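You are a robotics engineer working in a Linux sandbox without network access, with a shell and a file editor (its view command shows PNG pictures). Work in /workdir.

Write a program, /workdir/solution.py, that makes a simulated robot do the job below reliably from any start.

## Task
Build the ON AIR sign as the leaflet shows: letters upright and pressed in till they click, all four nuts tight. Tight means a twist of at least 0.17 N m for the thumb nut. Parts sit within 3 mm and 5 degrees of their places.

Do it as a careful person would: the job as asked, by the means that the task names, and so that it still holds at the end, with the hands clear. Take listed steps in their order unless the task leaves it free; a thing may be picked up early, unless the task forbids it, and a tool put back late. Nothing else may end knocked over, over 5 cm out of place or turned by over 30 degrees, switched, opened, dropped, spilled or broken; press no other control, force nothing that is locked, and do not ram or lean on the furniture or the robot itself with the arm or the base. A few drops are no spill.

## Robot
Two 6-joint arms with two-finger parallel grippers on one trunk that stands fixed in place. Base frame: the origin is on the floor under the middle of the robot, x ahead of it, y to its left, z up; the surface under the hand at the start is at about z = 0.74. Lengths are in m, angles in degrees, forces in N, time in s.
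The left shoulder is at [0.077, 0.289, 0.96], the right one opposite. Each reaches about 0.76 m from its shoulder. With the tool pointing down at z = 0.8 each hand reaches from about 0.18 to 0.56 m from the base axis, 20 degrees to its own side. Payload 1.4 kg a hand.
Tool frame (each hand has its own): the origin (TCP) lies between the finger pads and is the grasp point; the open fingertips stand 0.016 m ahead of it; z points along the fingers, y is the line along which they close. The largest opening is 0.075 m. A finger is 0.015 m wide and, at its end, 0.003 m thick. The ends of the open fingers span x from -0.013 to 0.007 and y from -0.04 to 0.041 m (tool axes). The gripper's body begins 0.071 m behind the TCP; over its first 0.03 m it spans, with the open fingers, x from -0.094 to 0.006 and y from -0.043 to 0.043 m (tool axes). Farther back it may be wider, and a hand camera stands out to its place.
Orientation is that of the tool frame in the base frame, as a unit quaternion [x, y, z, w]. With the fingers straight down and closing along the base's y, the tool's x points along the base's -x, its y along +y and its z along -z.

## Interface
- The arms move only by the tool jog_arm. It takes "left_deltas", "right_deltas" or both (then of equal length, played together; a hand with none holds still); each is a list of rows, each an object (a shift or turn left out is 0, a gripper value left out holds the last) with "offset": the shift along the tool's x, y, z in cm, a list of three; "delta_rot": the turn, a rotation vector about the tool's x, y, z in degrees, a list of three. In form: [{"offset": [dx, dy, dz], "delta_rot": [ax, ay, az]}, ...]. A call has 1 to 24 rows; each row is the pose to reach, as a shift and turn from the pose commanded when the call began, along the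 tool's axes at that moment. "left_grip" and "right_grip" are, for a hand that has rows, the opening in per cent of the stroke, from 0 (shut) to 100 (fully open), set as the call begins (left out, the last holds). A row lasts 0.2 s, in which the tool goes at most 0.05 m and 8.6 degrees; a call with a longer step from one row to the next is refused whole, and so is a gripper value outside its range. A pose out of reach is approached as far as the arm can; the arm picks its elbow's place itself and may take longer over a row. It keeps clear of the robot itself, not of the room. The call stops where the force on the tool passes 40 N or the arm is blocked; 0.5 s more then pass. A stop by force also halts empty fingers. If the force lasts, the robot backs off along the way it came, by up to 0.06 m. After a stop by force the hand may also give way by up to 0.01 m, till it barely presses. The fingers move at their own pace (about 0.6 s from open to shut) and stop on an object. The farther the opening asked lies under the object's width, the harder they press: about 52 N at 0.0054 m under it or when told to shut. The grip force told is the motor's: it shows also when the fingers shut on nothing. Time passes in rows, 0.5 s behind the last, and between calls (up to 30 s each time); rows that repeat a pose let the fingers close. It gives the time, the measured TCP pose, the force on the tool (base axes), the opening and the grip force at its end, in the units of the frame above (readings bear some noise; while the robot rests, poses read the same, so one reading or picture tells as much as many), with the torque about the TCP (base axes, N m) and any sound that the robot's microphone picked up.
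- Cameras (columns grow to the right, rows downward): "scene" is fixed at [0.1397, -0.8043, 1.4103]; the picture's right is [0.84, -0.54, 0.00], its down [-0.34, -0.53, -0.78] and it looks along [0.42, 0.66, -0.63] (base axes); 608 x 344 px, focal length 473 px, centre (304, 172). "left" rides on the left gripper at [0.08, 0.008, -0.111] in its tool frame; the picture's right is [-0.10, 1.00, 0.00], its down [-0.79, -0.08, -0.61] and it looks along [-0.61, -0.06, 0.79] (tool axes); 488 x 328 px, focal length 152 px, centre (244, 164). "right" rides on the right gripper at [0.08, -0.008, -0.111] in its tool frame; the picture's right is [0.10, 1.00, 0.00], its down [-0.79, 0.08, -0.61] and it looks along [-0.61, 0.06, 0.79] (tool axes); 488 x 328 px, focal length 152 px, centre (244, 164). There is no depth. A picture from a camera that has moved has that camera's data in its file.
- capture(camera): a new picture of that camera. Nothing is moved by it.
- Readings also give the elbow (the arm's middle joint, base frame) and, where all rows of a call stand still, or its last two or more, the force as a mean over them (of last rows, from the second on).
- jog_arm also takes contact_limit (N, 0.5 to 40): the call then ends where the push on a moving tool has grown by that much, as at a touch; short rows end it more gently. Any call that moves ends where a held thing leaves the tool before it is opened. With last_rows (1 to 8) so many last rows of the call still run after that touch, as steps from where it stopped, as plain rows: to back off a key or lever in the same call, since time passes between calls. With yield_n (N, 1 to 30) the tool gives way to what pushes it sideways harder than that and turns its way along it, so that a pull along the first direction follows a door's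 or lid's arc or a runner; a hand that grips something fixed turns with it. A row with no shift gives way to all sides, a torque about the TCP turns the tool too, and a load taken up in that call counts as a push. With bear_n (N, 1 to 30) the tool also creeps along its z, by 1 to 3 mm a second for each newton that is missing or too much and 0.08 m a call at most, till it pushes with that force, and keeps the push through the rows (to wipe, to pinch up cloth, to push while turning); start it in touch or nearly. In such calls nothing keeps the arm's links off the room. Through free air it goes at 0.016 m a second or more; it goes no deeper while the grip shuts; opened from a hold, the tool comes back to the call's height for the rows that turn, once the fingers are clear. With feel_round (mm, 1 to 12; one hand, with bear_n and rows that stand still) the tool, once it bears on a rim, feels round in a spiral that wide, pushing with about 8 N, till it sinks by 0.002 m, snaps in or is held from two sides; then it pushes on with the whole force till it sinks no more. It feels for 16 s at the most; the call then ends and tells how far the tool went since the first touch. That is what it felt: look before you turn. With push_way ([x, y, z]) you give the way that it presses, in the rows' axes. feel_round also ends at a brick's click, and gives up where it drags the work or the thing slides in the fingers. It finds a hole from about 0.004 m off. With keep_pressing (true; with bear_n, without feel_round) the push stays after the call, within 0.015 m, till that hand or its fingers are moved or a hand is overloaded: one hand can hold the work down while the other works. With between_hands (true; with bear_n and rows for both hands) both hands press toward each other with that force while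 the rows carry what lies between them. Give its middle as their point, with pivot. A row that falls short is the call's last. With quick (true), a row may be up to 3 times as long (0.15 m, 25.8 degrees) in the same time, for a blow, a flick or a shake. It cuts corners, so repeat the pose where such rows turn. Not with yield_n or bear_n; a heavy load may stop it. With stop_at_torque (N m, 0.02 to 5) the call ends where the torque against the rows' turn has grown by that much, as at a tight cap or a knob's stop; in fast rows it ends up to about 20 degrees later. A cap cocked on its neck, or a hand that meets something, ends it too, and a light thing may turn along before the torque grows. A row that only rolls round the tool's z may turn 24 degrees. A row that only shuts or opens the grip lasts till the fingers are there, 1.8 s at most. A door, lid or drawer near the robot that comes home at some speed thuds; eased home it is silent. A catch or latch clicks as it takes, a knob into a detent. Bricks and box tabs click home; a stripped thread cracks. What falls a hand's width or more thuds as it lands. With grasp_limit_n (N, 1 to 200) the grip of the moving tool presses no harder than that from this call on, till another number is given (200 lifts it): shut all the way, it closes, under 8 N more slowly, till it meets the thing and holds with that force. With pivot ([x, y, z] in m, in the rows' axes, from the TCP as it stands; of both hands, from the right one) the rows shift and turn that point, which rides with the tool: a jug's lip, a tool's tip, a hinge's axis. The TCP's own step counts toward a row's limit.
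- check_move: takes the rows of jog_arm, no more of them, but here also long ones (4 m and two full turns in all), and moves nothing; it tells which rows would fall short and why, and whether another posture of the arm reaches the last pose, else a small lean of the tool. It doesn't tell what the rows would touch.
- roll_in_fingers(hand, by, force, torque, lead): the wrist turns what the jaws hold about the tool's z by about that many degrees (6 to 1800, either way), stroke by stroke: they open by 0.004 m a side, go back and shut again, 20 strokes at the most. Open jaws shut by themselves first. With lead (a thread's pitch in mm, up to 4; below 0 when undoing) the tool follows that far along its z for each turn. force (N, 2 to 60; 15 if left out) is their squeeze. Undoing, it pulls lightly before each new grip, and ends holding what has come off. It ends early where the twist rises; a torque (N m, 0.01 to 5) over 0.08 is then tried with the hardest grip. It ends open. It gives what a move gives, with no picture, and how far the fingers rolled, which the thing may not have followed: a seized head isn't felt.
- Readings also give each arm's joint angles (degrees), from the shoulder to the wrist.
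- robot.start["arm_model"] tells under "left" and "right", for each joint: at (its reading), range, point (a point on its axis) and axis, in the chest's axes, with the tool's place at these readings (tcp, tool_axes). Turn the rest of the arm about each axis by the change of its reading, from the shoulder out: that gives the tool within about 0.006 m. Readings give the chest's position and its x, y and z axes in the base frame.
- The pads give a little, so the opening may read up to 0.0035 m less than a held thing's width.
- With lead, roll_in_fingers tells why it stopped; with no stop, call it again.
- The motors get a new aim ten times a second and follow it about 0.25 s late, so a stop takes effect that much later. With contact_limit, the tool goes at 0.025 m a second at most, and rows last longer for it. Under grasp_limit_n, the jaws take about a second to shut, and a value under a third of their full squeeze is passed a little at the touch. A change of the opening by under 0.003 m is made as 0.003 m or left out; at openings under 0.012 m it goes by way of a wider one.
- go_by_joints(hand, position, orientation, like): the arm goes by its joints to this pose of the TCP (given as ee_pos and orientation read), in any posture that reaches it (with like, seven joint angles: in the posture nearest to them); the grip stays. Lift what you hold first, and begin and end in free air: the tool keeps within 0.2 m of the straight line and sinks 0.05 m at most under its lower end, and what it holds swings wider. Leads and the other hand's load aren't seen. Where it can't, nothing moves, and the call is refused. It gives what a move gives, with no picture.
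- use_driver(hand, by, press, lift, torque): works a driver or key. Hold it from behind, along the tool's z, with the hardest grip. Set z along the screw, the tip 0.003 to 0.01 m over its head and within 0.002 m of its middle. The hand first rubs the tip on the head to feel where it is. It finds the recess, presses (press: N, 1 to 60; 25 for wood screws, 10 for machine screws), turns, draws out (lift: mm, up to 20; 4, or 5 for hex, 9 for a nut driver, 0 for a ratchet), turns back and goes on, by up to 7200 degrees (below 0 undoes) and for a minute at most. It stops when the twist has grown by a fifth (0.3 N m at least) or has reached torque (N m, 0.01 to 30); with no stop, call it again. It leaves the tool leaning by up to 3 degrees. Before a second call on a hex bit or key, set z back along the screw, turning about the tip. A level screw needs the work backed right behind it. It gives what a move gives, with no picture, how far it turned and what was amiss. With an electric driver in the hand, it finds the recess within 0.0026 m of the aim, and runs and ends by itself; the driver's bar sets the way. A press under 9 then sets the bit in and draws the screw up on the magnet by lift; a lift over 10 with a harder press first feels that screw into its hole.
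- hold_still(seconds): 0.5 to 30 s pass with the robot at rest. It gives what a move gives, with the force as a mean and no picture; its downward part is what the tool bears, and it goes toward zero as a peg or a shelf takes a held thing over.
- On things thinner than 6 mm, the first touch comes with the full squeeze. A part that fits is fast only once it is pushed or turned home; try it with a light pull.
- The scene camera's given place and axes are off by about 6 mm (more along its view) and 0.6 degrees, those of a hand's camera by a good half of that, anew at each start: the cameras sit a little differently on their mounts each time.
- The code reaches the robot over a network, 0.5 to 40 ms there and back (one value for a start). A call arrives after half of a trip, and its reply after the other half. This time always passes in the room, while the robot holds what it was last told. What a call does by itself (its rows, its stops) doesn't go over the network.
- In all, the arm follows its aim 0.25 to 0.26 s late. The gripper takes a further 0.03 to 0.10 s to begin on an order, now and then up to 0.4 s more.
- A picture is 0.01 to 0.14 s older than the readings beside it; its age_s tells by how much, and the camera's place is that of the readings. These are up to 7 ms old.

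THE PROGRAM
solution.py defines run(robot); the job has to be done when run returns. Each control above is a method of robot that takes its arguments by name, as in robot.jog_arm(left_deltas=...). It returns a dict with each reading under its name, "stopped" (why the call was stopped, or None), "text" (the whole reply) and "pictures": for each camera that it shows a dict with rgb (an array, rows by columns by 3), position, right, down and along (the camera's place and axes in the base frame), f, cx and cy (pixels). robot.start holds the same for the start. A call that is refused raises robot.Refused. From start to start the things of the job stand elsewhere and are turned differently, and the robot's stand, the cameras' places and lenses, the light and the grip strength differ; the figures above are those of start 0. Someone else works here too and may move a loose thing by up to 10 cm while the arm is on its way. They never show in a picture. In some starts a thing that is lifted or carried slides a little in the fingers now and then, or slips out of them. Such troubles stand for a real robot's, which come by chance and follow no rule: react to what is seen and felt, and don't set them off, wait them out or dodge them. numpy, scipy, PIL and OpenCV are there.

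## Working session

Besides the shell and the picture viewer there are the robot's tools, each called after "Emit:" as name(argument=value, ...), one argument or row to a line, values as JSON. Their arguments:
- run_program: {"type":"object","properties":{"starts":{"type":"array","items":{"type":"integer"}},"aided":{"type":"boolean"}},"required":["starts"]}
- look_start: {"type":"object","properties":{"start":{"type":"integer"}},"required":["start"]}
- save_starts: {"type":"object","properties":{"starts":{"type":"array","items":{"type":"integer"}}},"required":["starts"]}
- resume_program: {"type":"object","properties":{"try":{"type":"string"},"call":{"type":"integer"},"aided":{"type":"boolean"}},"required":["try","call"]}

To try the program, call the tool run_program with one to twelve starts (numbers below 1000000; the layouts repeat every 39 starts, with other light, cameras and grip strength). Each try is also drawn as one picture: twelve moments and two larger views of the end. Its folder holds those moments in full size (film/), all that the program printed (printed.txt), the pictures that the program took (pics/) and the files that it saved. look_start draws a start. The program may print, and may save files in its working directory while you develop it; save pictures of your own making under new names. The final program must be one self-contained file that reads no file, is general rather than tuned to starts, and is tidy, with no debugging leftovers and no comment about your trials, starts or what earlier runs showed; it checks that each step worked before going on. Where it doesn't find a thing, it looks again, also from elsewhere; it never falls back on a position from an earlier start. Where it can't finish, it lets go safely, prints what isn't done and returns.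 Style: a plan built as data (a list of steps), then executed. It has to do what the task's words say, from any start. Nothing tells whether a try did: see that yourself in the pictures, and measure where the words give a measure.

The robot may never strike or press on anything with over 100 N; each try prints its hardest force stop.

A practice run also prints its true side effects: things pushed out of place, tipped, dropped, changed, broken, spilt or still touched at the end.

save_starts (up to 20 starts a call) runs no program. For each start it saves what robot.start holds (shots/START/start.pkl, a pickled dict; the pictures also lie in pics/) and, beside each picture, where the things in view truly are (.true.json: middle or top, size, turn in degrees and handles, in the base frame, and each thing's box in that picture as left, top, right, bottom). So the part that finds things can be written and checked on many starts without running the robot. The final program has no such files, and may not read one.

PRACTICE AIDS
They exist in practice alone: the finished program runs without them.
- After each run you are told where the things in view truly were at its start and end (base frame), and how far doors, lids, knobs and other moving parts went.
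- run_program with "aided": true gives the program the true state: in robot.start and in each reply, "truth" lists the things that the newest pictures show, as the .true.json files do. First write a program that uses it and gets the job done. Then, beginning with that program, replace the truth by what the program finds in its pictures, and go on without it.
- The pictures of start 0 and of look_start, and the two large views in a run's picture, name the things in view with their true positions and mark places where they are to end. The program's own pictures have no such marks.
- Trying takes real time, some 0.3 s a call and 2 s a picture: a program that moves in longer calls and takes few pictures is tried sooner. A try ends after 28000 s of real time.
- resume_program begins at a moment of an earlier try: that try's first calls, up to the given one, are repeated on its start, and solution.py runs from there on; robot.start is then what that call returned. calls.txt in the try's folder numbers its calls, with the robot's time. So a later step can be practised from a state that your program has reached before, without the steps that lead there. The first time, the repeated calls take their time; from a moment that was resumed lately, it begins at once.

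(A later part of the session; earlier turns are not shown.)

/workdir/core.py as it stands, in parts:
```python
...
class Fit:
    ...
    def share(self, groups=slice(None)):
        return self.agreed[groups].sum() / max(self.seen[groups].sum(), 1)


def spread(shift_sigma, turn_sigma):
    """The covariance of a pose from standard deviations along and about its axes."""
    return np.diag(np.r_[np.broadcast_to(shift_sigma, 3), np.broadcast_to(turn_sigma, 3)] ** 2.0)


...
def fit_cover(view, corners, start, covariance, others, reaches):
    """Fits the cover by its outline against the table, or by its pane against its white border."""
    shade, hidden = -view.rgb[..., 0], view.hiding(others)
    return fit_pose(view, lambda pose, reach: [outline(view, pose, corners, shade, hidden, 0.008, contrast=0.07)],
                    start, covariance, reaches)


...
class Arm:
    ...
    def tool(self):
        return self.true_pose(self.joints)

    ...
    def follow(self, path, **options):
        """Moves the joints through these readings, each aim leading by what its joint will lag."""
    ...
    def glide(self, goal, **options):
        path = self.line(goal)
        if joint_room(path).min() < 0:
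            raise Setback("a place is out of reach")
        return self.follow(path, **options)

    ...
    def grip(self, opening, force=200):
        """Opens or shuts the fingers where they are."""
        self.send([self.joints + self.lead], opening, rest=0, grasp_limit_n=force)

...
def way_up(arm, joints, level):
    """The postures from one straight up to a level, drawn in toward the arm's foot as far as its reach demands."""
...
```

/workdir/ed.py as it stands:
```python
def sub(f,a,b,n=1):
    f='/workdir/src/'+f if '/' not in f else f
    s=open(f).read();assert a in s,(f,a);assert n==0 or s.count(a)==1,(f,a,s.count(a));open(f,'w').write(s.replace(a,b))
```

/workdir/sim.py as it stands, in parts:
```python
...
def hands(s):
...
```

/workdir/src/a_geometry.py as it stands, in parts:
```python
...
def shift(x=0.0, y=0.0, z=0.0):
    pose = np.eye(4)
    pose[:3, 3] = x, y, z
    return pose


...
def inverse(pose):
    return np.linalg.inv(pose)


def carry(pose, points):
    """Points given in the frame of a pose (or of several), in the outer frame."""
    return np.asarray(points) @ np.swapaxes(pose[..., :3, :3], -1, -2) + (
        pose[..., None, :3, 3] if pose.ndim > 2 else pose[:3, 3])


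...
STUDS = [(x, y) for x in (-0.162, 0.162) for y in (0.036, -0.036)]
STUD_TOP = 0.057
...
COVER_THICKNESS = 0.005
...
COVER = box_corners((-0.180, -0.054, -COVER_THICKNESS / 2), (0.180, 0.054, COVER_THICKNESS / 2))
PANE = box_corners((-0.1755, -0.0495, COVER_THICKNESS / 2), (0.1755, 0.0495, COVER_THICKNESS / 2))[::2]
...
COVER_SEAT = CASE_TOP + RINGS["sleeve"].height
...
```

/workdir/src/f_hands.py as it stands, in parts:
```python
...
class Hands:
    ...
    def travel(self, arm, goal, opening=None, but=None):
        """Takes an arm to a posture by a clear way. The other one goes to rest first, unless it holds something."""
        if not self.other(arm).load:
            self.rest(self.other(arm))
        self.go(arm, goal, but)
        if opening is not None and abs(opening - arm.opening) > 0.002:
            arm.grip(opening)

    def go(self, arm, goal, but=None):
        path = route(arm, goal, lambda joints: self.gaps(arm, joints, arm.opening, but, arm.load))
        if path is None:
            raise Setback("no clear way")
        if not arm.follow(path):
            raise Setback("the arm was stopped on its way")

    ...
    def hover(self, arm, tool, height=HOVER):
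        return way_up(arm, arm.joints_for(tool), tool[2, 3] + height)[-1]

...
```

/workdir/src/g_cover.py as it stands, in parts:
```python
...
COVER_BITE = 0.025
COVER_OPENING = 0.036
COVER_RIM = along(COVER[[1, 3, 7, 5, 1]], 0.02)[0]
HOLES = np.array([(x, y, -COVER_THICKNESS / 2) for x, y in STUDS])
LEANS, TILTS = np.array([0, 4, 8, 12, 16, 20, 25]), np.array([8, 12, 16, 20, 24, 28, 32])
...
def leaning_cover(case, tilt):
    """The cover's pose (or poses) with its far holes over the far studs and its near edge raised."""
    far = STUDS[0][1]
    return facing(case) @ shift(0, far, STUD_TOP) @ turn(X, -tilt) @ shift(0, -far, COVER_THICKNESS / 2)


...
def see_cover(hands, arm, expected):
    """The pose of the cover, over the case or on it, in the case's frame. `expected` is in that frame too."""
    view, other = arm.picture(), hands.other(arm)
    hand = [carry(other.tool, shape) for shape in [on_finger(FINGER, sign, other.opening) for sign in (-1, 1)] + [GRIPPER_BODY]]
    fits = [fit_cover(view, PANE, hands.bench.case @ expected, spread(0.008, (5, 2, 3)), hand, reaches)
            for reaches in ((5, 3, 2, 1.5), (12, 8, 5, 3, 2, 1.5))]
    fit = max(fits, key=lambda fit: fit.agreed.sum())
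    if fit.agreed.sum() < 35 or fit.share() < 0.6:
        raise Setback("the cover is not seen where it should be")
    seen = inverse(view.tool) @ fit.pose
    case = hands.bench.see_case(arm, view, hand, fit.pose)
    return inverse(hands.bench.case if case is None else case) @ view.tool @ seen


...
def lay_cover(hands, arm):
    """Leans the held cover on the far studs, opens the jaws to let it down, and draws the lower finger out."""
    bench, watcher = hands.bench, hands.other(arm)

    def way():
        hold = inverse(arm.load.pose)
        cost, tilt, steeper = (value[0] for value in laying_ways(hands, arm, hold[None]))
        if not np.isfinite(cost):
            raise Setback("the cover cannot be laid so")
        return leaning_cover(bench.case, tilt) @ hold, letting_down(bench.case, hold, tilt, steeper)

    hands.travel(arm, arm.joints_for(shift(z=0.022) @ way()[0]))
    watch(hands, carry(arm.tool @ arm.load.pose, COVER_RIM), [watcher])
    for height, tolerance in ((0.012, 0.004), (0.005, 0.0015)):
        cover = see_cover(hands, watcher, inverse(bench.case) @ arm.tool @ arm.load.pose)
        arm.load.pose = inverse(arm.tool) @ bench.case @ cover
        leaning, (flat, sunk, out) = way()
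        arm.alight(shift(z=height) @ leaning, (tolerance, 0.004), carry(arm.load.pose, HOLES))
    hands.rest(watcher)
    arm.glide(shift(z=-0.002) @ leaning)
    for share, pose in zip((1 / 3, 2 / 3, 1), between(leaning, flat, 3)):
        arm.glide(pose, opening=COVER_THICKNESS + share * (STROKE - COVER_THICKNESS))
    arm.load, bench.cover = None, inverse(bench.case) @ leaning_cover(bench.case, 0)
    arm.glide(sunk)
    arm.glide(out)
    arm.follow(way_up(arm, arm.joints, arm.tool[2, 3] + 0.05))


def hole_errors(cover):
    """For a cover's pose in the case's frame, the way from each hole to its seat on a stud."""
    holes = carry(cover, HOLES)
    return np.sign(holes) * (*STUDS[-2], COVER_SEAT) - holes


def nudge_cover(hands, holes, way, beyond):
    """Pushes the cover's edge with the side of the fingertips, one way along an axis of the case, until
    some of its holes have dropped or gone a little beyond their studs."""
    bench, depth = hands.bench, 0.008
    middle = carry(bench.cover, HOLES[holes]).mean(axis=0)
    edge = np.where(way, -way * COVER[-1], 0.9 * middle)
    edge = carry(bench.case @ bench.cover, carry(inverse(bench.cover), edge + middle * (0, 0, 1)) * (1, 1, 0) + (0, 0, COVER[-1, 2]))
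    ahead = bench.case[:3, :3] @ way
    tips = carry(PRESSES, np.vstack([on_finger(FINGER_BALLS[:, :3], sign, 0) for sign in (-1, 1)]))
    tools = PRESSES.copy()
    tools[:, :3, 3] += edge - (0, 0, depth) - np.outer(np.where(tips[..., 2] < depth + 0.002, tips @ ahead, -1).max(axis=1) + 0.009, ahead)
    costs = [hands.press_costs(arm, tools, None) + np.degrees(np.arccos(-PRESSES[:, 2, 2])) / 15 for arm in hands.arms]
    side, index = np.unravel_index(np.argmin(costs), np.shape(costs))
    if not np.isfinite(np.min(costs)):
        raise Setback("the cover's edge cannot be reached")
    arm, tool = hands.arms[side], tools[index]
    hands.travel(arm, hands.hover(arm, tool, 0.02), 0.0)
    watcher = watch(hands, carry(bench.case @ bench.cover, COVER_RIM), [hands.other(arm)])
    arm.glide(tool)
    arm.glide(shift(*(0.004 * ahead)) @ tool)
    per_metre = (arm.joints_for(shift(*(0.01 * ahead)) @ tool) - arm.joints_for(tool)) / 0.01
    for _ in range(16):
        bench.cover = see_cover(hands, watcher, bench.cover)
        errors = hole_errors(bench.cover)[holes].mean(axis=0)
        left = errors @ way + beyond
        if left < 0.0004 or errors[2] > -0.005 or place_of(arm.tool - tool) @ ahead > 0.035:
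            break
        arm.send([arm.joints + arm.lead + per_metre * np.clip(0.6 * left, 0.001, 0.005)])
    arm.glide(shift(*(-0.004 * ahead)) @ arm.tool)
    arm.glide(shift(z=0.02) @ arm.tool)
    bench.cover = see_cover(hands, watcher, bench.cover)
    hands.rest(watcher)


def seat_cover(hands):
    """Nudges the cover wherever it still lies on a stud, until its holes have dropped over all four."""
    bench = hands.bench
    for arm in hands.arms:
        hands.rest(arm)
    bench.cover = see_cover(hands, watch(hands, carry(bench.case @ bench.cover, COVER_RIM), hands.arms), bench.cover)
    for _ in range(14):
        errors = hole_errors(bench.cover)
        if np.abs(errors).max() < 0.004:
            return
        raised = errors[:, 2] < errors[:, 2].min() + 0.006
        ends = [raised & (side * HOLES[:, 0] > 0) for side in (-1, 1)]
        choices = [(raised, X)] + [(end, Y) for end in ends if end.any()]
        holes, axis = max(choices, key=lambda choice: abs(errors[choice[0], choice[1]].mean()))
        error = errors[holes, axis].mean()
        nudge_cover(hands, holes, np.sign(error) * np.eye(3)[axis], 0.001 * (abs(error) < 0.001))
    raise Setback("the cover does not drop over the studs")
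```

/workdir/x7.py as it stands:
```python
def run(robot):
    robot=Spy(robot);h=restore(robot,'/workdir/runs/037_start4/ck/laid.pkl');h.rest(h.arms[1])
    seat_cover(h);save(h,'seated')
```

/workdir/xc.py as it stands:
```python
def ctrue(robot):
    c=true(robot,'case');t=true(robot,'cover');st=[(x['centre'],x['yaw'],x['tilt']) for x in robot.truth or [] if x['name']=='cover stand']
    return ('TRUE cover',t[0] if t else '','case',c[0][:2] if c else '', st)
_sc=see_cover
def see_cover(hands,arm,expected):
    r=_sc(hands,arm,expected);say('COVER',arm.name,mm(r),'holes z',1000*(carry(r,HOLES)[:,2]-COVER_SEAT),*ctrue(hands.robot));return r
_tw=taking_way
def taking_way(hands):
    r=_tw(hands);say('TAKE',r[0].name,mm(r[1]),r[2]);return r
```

```bash
cd /workdir; python3 - <<'E'
from ed import sub
sub('f_hands.py','''        self.go(arm, goal, but)
        if opening is not None and abs(opening - arm.opening) > 0.002:
            arm.grip(opening)
''','''        if opening is not None and opening < arm.opening - 0.002:
            arm.grip(opening)
        self.go(arm, goal, but)
        if opening is not None and opening > arm.opening + 0.002:
            arm.grip(opening)
''')
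sub('g_cover.py','''    middle = carry(bench.cover, HOLES[holes]).mean(axis=0)
    edge = np.where(way, -way * COVER[-1], 0.9 * middle)
    edge = carry(bench.case @ bench.cover, carry(inverse(bench.cover), edge + middle * (0, 0, 1)) * (1, 1, 0) + (0, 0, COVER[-1, 2]))
''','''    edge = carry(bench.case @ bench.cover, np.where(way, -way * COVER[-1], HOLES[holes].mean(axis=0) * (0.9, 0.9, -1)))
''')
sub('g_cover.py','arm.load, bench.cover = None, inverse(bench.case) @ leaning_cover(bench.case, 0)','arm.load, bench.cover = None, shift(z=COVER_ON_STUDS)')
sub('g_cover.py','COVER_OPENING = 0.036\n','COVER_OPENING = 0.036\nCOVER_ON_STUDS = STUD_TOP + COVER_THICKNESS / 2\n')
sub('g_cover.py','''    holes = carry(cover, HOLES)
    return np.sign(holes) * (*STUDS[-2], COVER_SEAT) - holes
''','''    return HOLES * (1, 1, 0) + (0, 0, COVER_SEAT) - carry(cover, HOLES)
''')
sub('g_cover.py','''    fits = [fit_cover(view, PANE, hands.bench.case @ expected, spread(0.008, (5, 2, 3)), hand, reaches)
            for reaches in ((5, 3, 2, 1.5), (12, 8, 5, 3, 2, 1.5))]
    fit = max(fits, key=lambda fit: fit.agreed.sum())
''','''    fits = []
    for x, y in itertools.product((0, -0.012, 0.012, -0.024, 0.024), (0, -0.012, 0.012)):
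        start = hands.bench.case @ expected @ shift(x, y)
        fits.append(fit_cover(view, PANE, start, spread(0.008, (5, 2, 3)), hand, (8, 5, 3, 2, 1.5)))
        if fits[0].share() > 0.85:
            break
    fit = max(fits, key=lambda fit: fit.agreed.sum())
''')
sub('g_cover.py','hands.travel(arm, hands.hover(arm, tool, 0.02), 0.0)','hands.travel(arm, hands.hover(arm, tool, 0.03), 0.0)')
sub('g_cover.py','arm.glide(shift(z=0.02) @ arm.tool)','arm.follow(way_up(arm, arm.joints, tool[2, 3] + 0.03))')
E
sed -i 's/for _ in range(14):/for _ in range(7):/' src/g_cover.py; python3 build.py dev.py xc.py x7.py; sed -i 's/for _ in range(7):/for _ in range(14):/' src/g_cover.py; cat > cl.sh <<'E'
R=$(ls -d runs/$1* | tail -1)
cut -c1-150 $R/log.txt | grep -v capture | sed 's/holes z//; s/, 180.*//;s/ jog_//;s/COVER/C/;s/TRUE cover//' | awk '/^  #/{if(p)print p;p=$0;next}{print p,$0;p=""}END{print p}' | tr -s ' ' | cut -c1-210; tail -3 $R/printed.txt
E
chmod +x cl.sh
```

```text
(no output)
```

Emit:
resume_program(
  try="037_start4",
  call=394,
  aided=true,
)

```text
start 4: the program ran to its end; ended at 634 s after 66 calls; force stops 0; side effects: none; picture: runs/042_start4/film.png
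truly, at the start (base frame, m): sign case middle [0.37, 0.048, 0.768], turned -90.0 degrees; spacer sleeve middle [0.57, -0.164, 0.75], turned -127.0 degrees; spacer sleeve middle [0.24, -0.082, 0.75], turned -135.0 degrees; spacer sleeve middle [0.554, -0.11, 0.75], turned 138.0 degrees; spacer sleeve middle [0.489, -0.334, 0.75], turned -36.0 degrees; clear cover middle [0.481, 0.023, 0.802], turned -88.0 degrees; red letter tile middle [0.284, 0.444, 0.749], turned 63.0 degrees; orange letter tile middle [0.226, 0.134, 0.749], turned -59.0 degrees; yellow letter tile middle [0.584, 0.132, 0.749], turned 50.0 degrees; green letter tile middle [0.401, 0.443, 0.749], turned -87.0 degrees; blue letter tile middle [0.274, 0.284, 0.749], turned 135.0 degrees; thumb nut middle [0.466, -0.208, 0.747], turned -131.0 degrees; thumb nut middle [0.609, -0.118, 0.747], turned -109.0 degrees; thumb nut middle [0.302, -0.238, 0.747], turned 102.0 degrees; thumb nut middle [0.388, -0.248, 0.747], turned 20.0 degrees; cover stand middle [0.481, 0.023, 0.752], turned -88.0 degrees
truly, at the end (base frame, m): sign case middle [0.37, 0.048, 0.768], turned -90.0 degrees; spacer sleeve middle [0.406, -0.114, 0.771], turned 61.0 degrees; spacer sleeve middle [0.404, 0.21, 0.771], turned -158.0 degrees; spacer sleeve middle [0.335, -0.115, 0.771], turned -102.0 degrees; spacer sleeve middle [0.332, 0.209, 0.771], turned 58.0 degrees; clear cover middle [0.369, 0.048, 0.783], turned -89.0 degrees; red letter tile middle [0.369, 0.164, 0.766], turned 91.0 degrees; orange letter tile middle [0.369, 0.112, 0.766], turned -89.0 degrees; yellow letter tile middle [0.37, 0.036, 0.766], turned -89.0 degrees; green letter tile middle [0.37, -0.016, 0.766], turned 90.0 degrees; blue letter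 tile middle [0.371, -0.068, 0.766], turned -89.0 degrees; thumb nut middle [0.466, -0.208, 0.747], turned -131.0 degrees; thumb nut middle [0.609, -0.118, 0.747], turned -109.0 degrees; thumb nut middle [0.302, -0.238, 0.747], turned 102.0 degrees; thumb nut middle [0.388, -0.248, 0.747], turned 20.0 degrees; cover stand middle [0.479, 0.024, 0.752], turned -88.0 degrees
```

```bash
cd /workdir; ./cl.sh 042 | head -80
```

```text
 #395 559.1 r n=17 [ 275. -426.9 927.4] F [1.41, -0.81, 0.6] w 0.023 
 #396 563.4 l n=19 [275.6 422.6 929.2] F [-0.51, -0.1, -0.73] w 0.0748 
 #397 567.4 r n=17 [369.9 21. 945.5] F [-1.64, -1.58, -0.76] w 0.023 C right [ 8.28 10.8 59.98 -0.48 -0.01 1.57] [15.15 15.76 15.2 15.81] ([0.38, 0.04, 0.799], -88.0
 #399 568.7 r n=1 {'grasp_limit_n': 200, 'right_grip': 0.0} [370. 21.1 945.6] F [-1.13, -1.34, -0.47] w 0.0 
 #400 570.8 r n=8 [ 457.2 -102. 840.6] F [-2.5, -1.19, -0.33] w 0.0 
 #401 574.2 l n=14 [385. 62.7 900.2] F [-2.28, 1.18, -0.24] w 0.0748 
 #402 575.7 r n=5 [456.9 -96.6 811. ] F [-0.5, 0.1, 0.2] w 0.0 
 #403 576.8 r n=3 [451.4 -95.8 809.7] F [3.1, 1.0, 0.0] w 0.0 C left [ 7.54 10.87 60.54 -0.03 0.06 1.58] [16.2 16.24 15.83 15.87] ([0.38, 0.04, 0.799], -88.0
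 #405 577.8 r n=2 [446.2 -97. 808.4] F [1.9, 0.9, -0.8] w 0.0 C left [ 7.41 10.85 60.54 0.04 -0.01 1.57] [16.03 15.98 16.11 16.06] ([0.38, 0.04, 0.799], -88.0
 #407 578.8 r n=2 [443.1 -96.8 809.8] F [2.0, 1.4, 0.6] w 0.0 C left [ 7.22 9.46 60.58 0.05 -0.03 1.11] [16.02 15.96 16.2 16.14] ([0.379, 0.04, 0.799], -88.0
 #409 579.8 r n=2 [438.5 -96.2 809.6] F [1.8, 0.6, -0.2] w 0.0 C left [ 6.9 7.03 60.58 0.07 -0.04 0.26] [16.02 15.93 16.24 16.14] ([0.377, 0.041, 0.799], -89.0
 #411 580.9 r n=2 [433.4 -96.4 809.7] F [2.4, 0.5, 0.4] w 0.0 C left [ 6.54 4.42 60.63 0.09 -0.08 -0.66] [15.95 15.84 16.41 16.3 ] ([0.374, 0.041, 0.799], -90.0
 #413 581.9 r n=2 [432.1 -97.1 809.8] F [2.6, 0.5, -0.1] w 0.0 C left [ 6.53 3.55 60.6 0.11 -0.09 -0.97] [15.91 15.77 16.44 16.3 ] ([0.373, 0.041, 0.799], -90.0
 #415 582.9 r n=2 [430.5 -97.5 809.7] F [2.8, 0.8, -0.5] w 0.0 C left [ 6.51 2.77 60.59 0.18 -0.09 -1.23] [15.96 15.73 16.44 16.21] ([0.372, 0.041, 0.799], -91.0
 #417 584.2 r n=3 [434.4 -97.7 811.4] F [-2.6, -2.4, -0.3] w 0.0 
 #418 585.7 r n=5 [434.7 -98.5 841.3] F [1.3, 0.5, -0.3] w 0.0 C left [ 6.48 2.68 60.49 0.16 -0.06 -1.28] [15.91 15.71 16.26 16.06] ([0.372, 0.041, 0.799], -91.0
 #420 589.1 l n=14 [272.8 424.2 933.6] F [1.41, 0.87, 0.22] w 0.0748 
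 #421 591.2 r n=6 [ 371. -149.6 839.9] F [0.78, 0.65, -0.47] w 0.0 
 #422 594.5 l n=14 [373.7 63.7 939.8] F [-1.77, 0.88, -0.4] w 0.0748 
 #423 596.1 r n=5 [ 370.8 -152.7 809.7] F [-0.1, 0.8, 1.2] w 0.0 
 #424 597.2 r n=3 [ 372.7 -147.8 811.6] F [-2.3, -0.6, 0.6] w 0.0 C left [ 6.72 2.57 60.4 -0.16 0.05 -1.25] [15.93 16.13 15.68 15.88] ([0.372, 0.041, 0.799], -91.0
 #426 598.2 r n=2 [ 372.6 -143.1 812. ] F [-1.6, -0.9, 0.1] w 0.0 C left [ 6.87 2.57 60.46 -0.19 0.09 -1.24] [16.09 16.34 15.59 15.83] ([0.372, 0.041, 0.799], -91.0
 #428 599.2 r n=2 [ 372. -140.3 812.4] F [-1.4, -1.4, 0.0] w 0.0 C left [ 6.56 2.58 60.38 -0.17 0.07 -1.25] [15.97 16.19 15.57 15.78] ([0.372, 0.041, 0.799], -91.0
 #430 600.2 r n=2 [ 371.5 -137.2 813.1] F [-1.8, -1.4, 0.4] w 0.0 C left [ 4.73 2.43 60.43 -0.18 0.09 -1.3 ] [16.08 16.3 15.56 15.79] ([0.372, 0.043, 0.799], -91.0
 #432 601.2 r n=2 [ 371.1 -135.8 813.2] F [-1.4, -2.1, 1.2] w 0.0 C left [ 3.67 2.49 60.29 -0.15 0.05 -1.33] [15.82 16.01 15.57 15.76] ([0.372, 0.044, 0.799], -91.0
 #434 602.2 r n=2 [ 371. -133.6 813.3] F [-1.0, -1.9, 0.6] w 0.0 C left [ 1.91 2.4 60.38 0.26 0.23 -1.33] [16.7 16.37 15.38 15.06] ([0.372, 0.046, 0.8], -91.0, 179, [0.796, 0.803]) case (
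 #436 603.2 r n=2 [ 371.3 -132. 812.7] F [-2.0, -0.8, 1.2] w 0.0 C left [-0.35 2.94 52.55 -0.31 2.86 -0.83] [15.9 16.32 -0.22 0.19] ([0.373, 0.048, 0.792], -90.0, 177, [0.781, 0.803]) case
 #438 604.4 r n=3 [ 372.1 -135.3 812.3] F [1.0, 1.7, -0.4] w 0.0 
 #439 605.9 r n=5 [ 371.4 -136.6 841.2] F [-0.1, 0.6, -0.5] w 0.0 C left [-0.06 2.89 52.6 -0.38 2.98 -0.79] [16.25 16.75 -0.55 -0.05] ([0.373, 0.048, 0.792], -90.0, 177, [0.781, 0.803]) case
 #441 609.3 l n=14 [275.1 425.3 934. ] F [1.5, 0.78, 0.03] w 0.0748 
 #442 612.5 r n=12 [ 273.5 -423.9 928.7] F [1.47, -0.71, 0.26] w 0.0 
 #443 613.6 l n=1 {'grasp_limit_n': 200, 'left_grip': 0.0} [273.6 423.8 933.5] F [1.21, 0.57, 0.13] w 0.0 
 #444 616.5 l n=12 [445.7 188.3 841.7] F [-1.47, 0.13, -0.48] w 0.0 
 #445 620.5 r n=17 [370.7 27.9 907.7] F [-2.12, -1.77, -0.38] w 0.0 
 #446 622.0 l n=5 [443.2 190.4 810.5] F [0.5, 0.4, 1.1] w 0.0 
 #447 623.1 l n=3 [439.2 190.4 808.3] F [2.2, -1.0, -0.7] w 0.0 C right [ 0.06 2.89 52.49 -0.07 2.54 -0.87] [15.1 15.22 0.76 0.88] ([0.373, 0.048, 0.792], -90.0, 177, [0.781, 0.803]) cas
 #449 624.1 l n=2 [436.1 190.5 809. ] F [2.0, -0.6, -1.7] w 0.0 C right [ 0.09 2.89 52.53 -0.08 2.56 -0.86] [15.18 15.31 0.74 0.87] ([0.373, 0.048, 0.792], -90.0, 177, [0.781, 0.803]) cas
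 #451 625.1 l n=2 [434.4 190.6 808.5] F [2.3, -0.9, 0.6] w 0.0 C right [ 0.25 2.48 52.42 0.04 2.59 -0.73] [15.25 15.22 0.63 0.59] ([0.372, 0.048, 0.792], -90.0, 177, [0.781, 0.803]) cas
 #453 626.1 l n=2 [432.7 190. 808.8] F [1.5, 0.1, -0.8] w 0.0 C right [ 0.37 1.59 52.44 0.04 2.54 -0.46] [15.13 15.09 0.8 0.76] ([0.371, 0.048, 0.792], -90.0, 177, [0.781, 0.803]) cas
 #455 627.1 l n=2 [430. 189.6 808.8] F [1.7, -0.2, 0.4] w 0.0 C right [ 0.45 -0.44 44.09 -0.11 -0.24 0.08] [-1.14 -1. 0.19 0.33] ([0.369, 0.048, 0.783], -89.0
 #457 628.3 l n=3 [434. 189.7 811.5] F [-1.7, 1.1, 0.4] w 0.0 
 #458 629.9 l n=5 [434.3 190.6 839.9] F [-1.4, -0.6, -0.3] w 0.0 C right [ 0.51 -0.43 44.12 -0.09 -0.2 0.08] [-1. -0.89 0.13 0.24] ([0.369, 0.048, 0.783], -89.0
 #460 633.9 r n=17 [ 272.5 -424.8 929.9] F [1.38, -0.59, 0.48] w 0.0 CHECKPOINT seated 460
```

```bash
cd /workdir; ls; wc -l src/*.py
```

```text
D.pkl
FE.pkl
S.pkl
__pycache__
a1.py
build.py
c0.py
c1.py
c2.py
c3.py
c4.py
c5.py
c6.py
c7.py
c8.py
cl.sh
core.py
dbg.py
dev.py
e1.py
e2.py
ed.py
f1.py
g0.py
g1.py
g2.py
g3.py
g4.py
g5.py
g6.py
k0.py
kin.py
lay.py
lg.sh
mkshots.py
mont.py
pic.py
pics
q1.py
q2.py
q3.py
q4.py
r1.py
r2.py
r3.py
r4.py
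r5.py
rp.py
runs
s0.py
shots
sim.py
solution.py
src
start0
t1.py
t2.py
t3.py
t4.py
t5.py
t6.py
tab.py
v
x1.py
x2.py
x3.py
x4.py
x5.py
x6.py
x7.py
xc.py
xl.py
z1.py
z2.py
z3.py
z4.py
z5.py
z6.py
  262 src/a_geometry.py
  433 src/b_vision.py
  218 src/c_arm.py
  146 src/d_bench.py
  139 src/e_route.py
  376 src/f_hands.py
  232 src/g_cover.py
   30 src/h_steps.py
 1836 total
```

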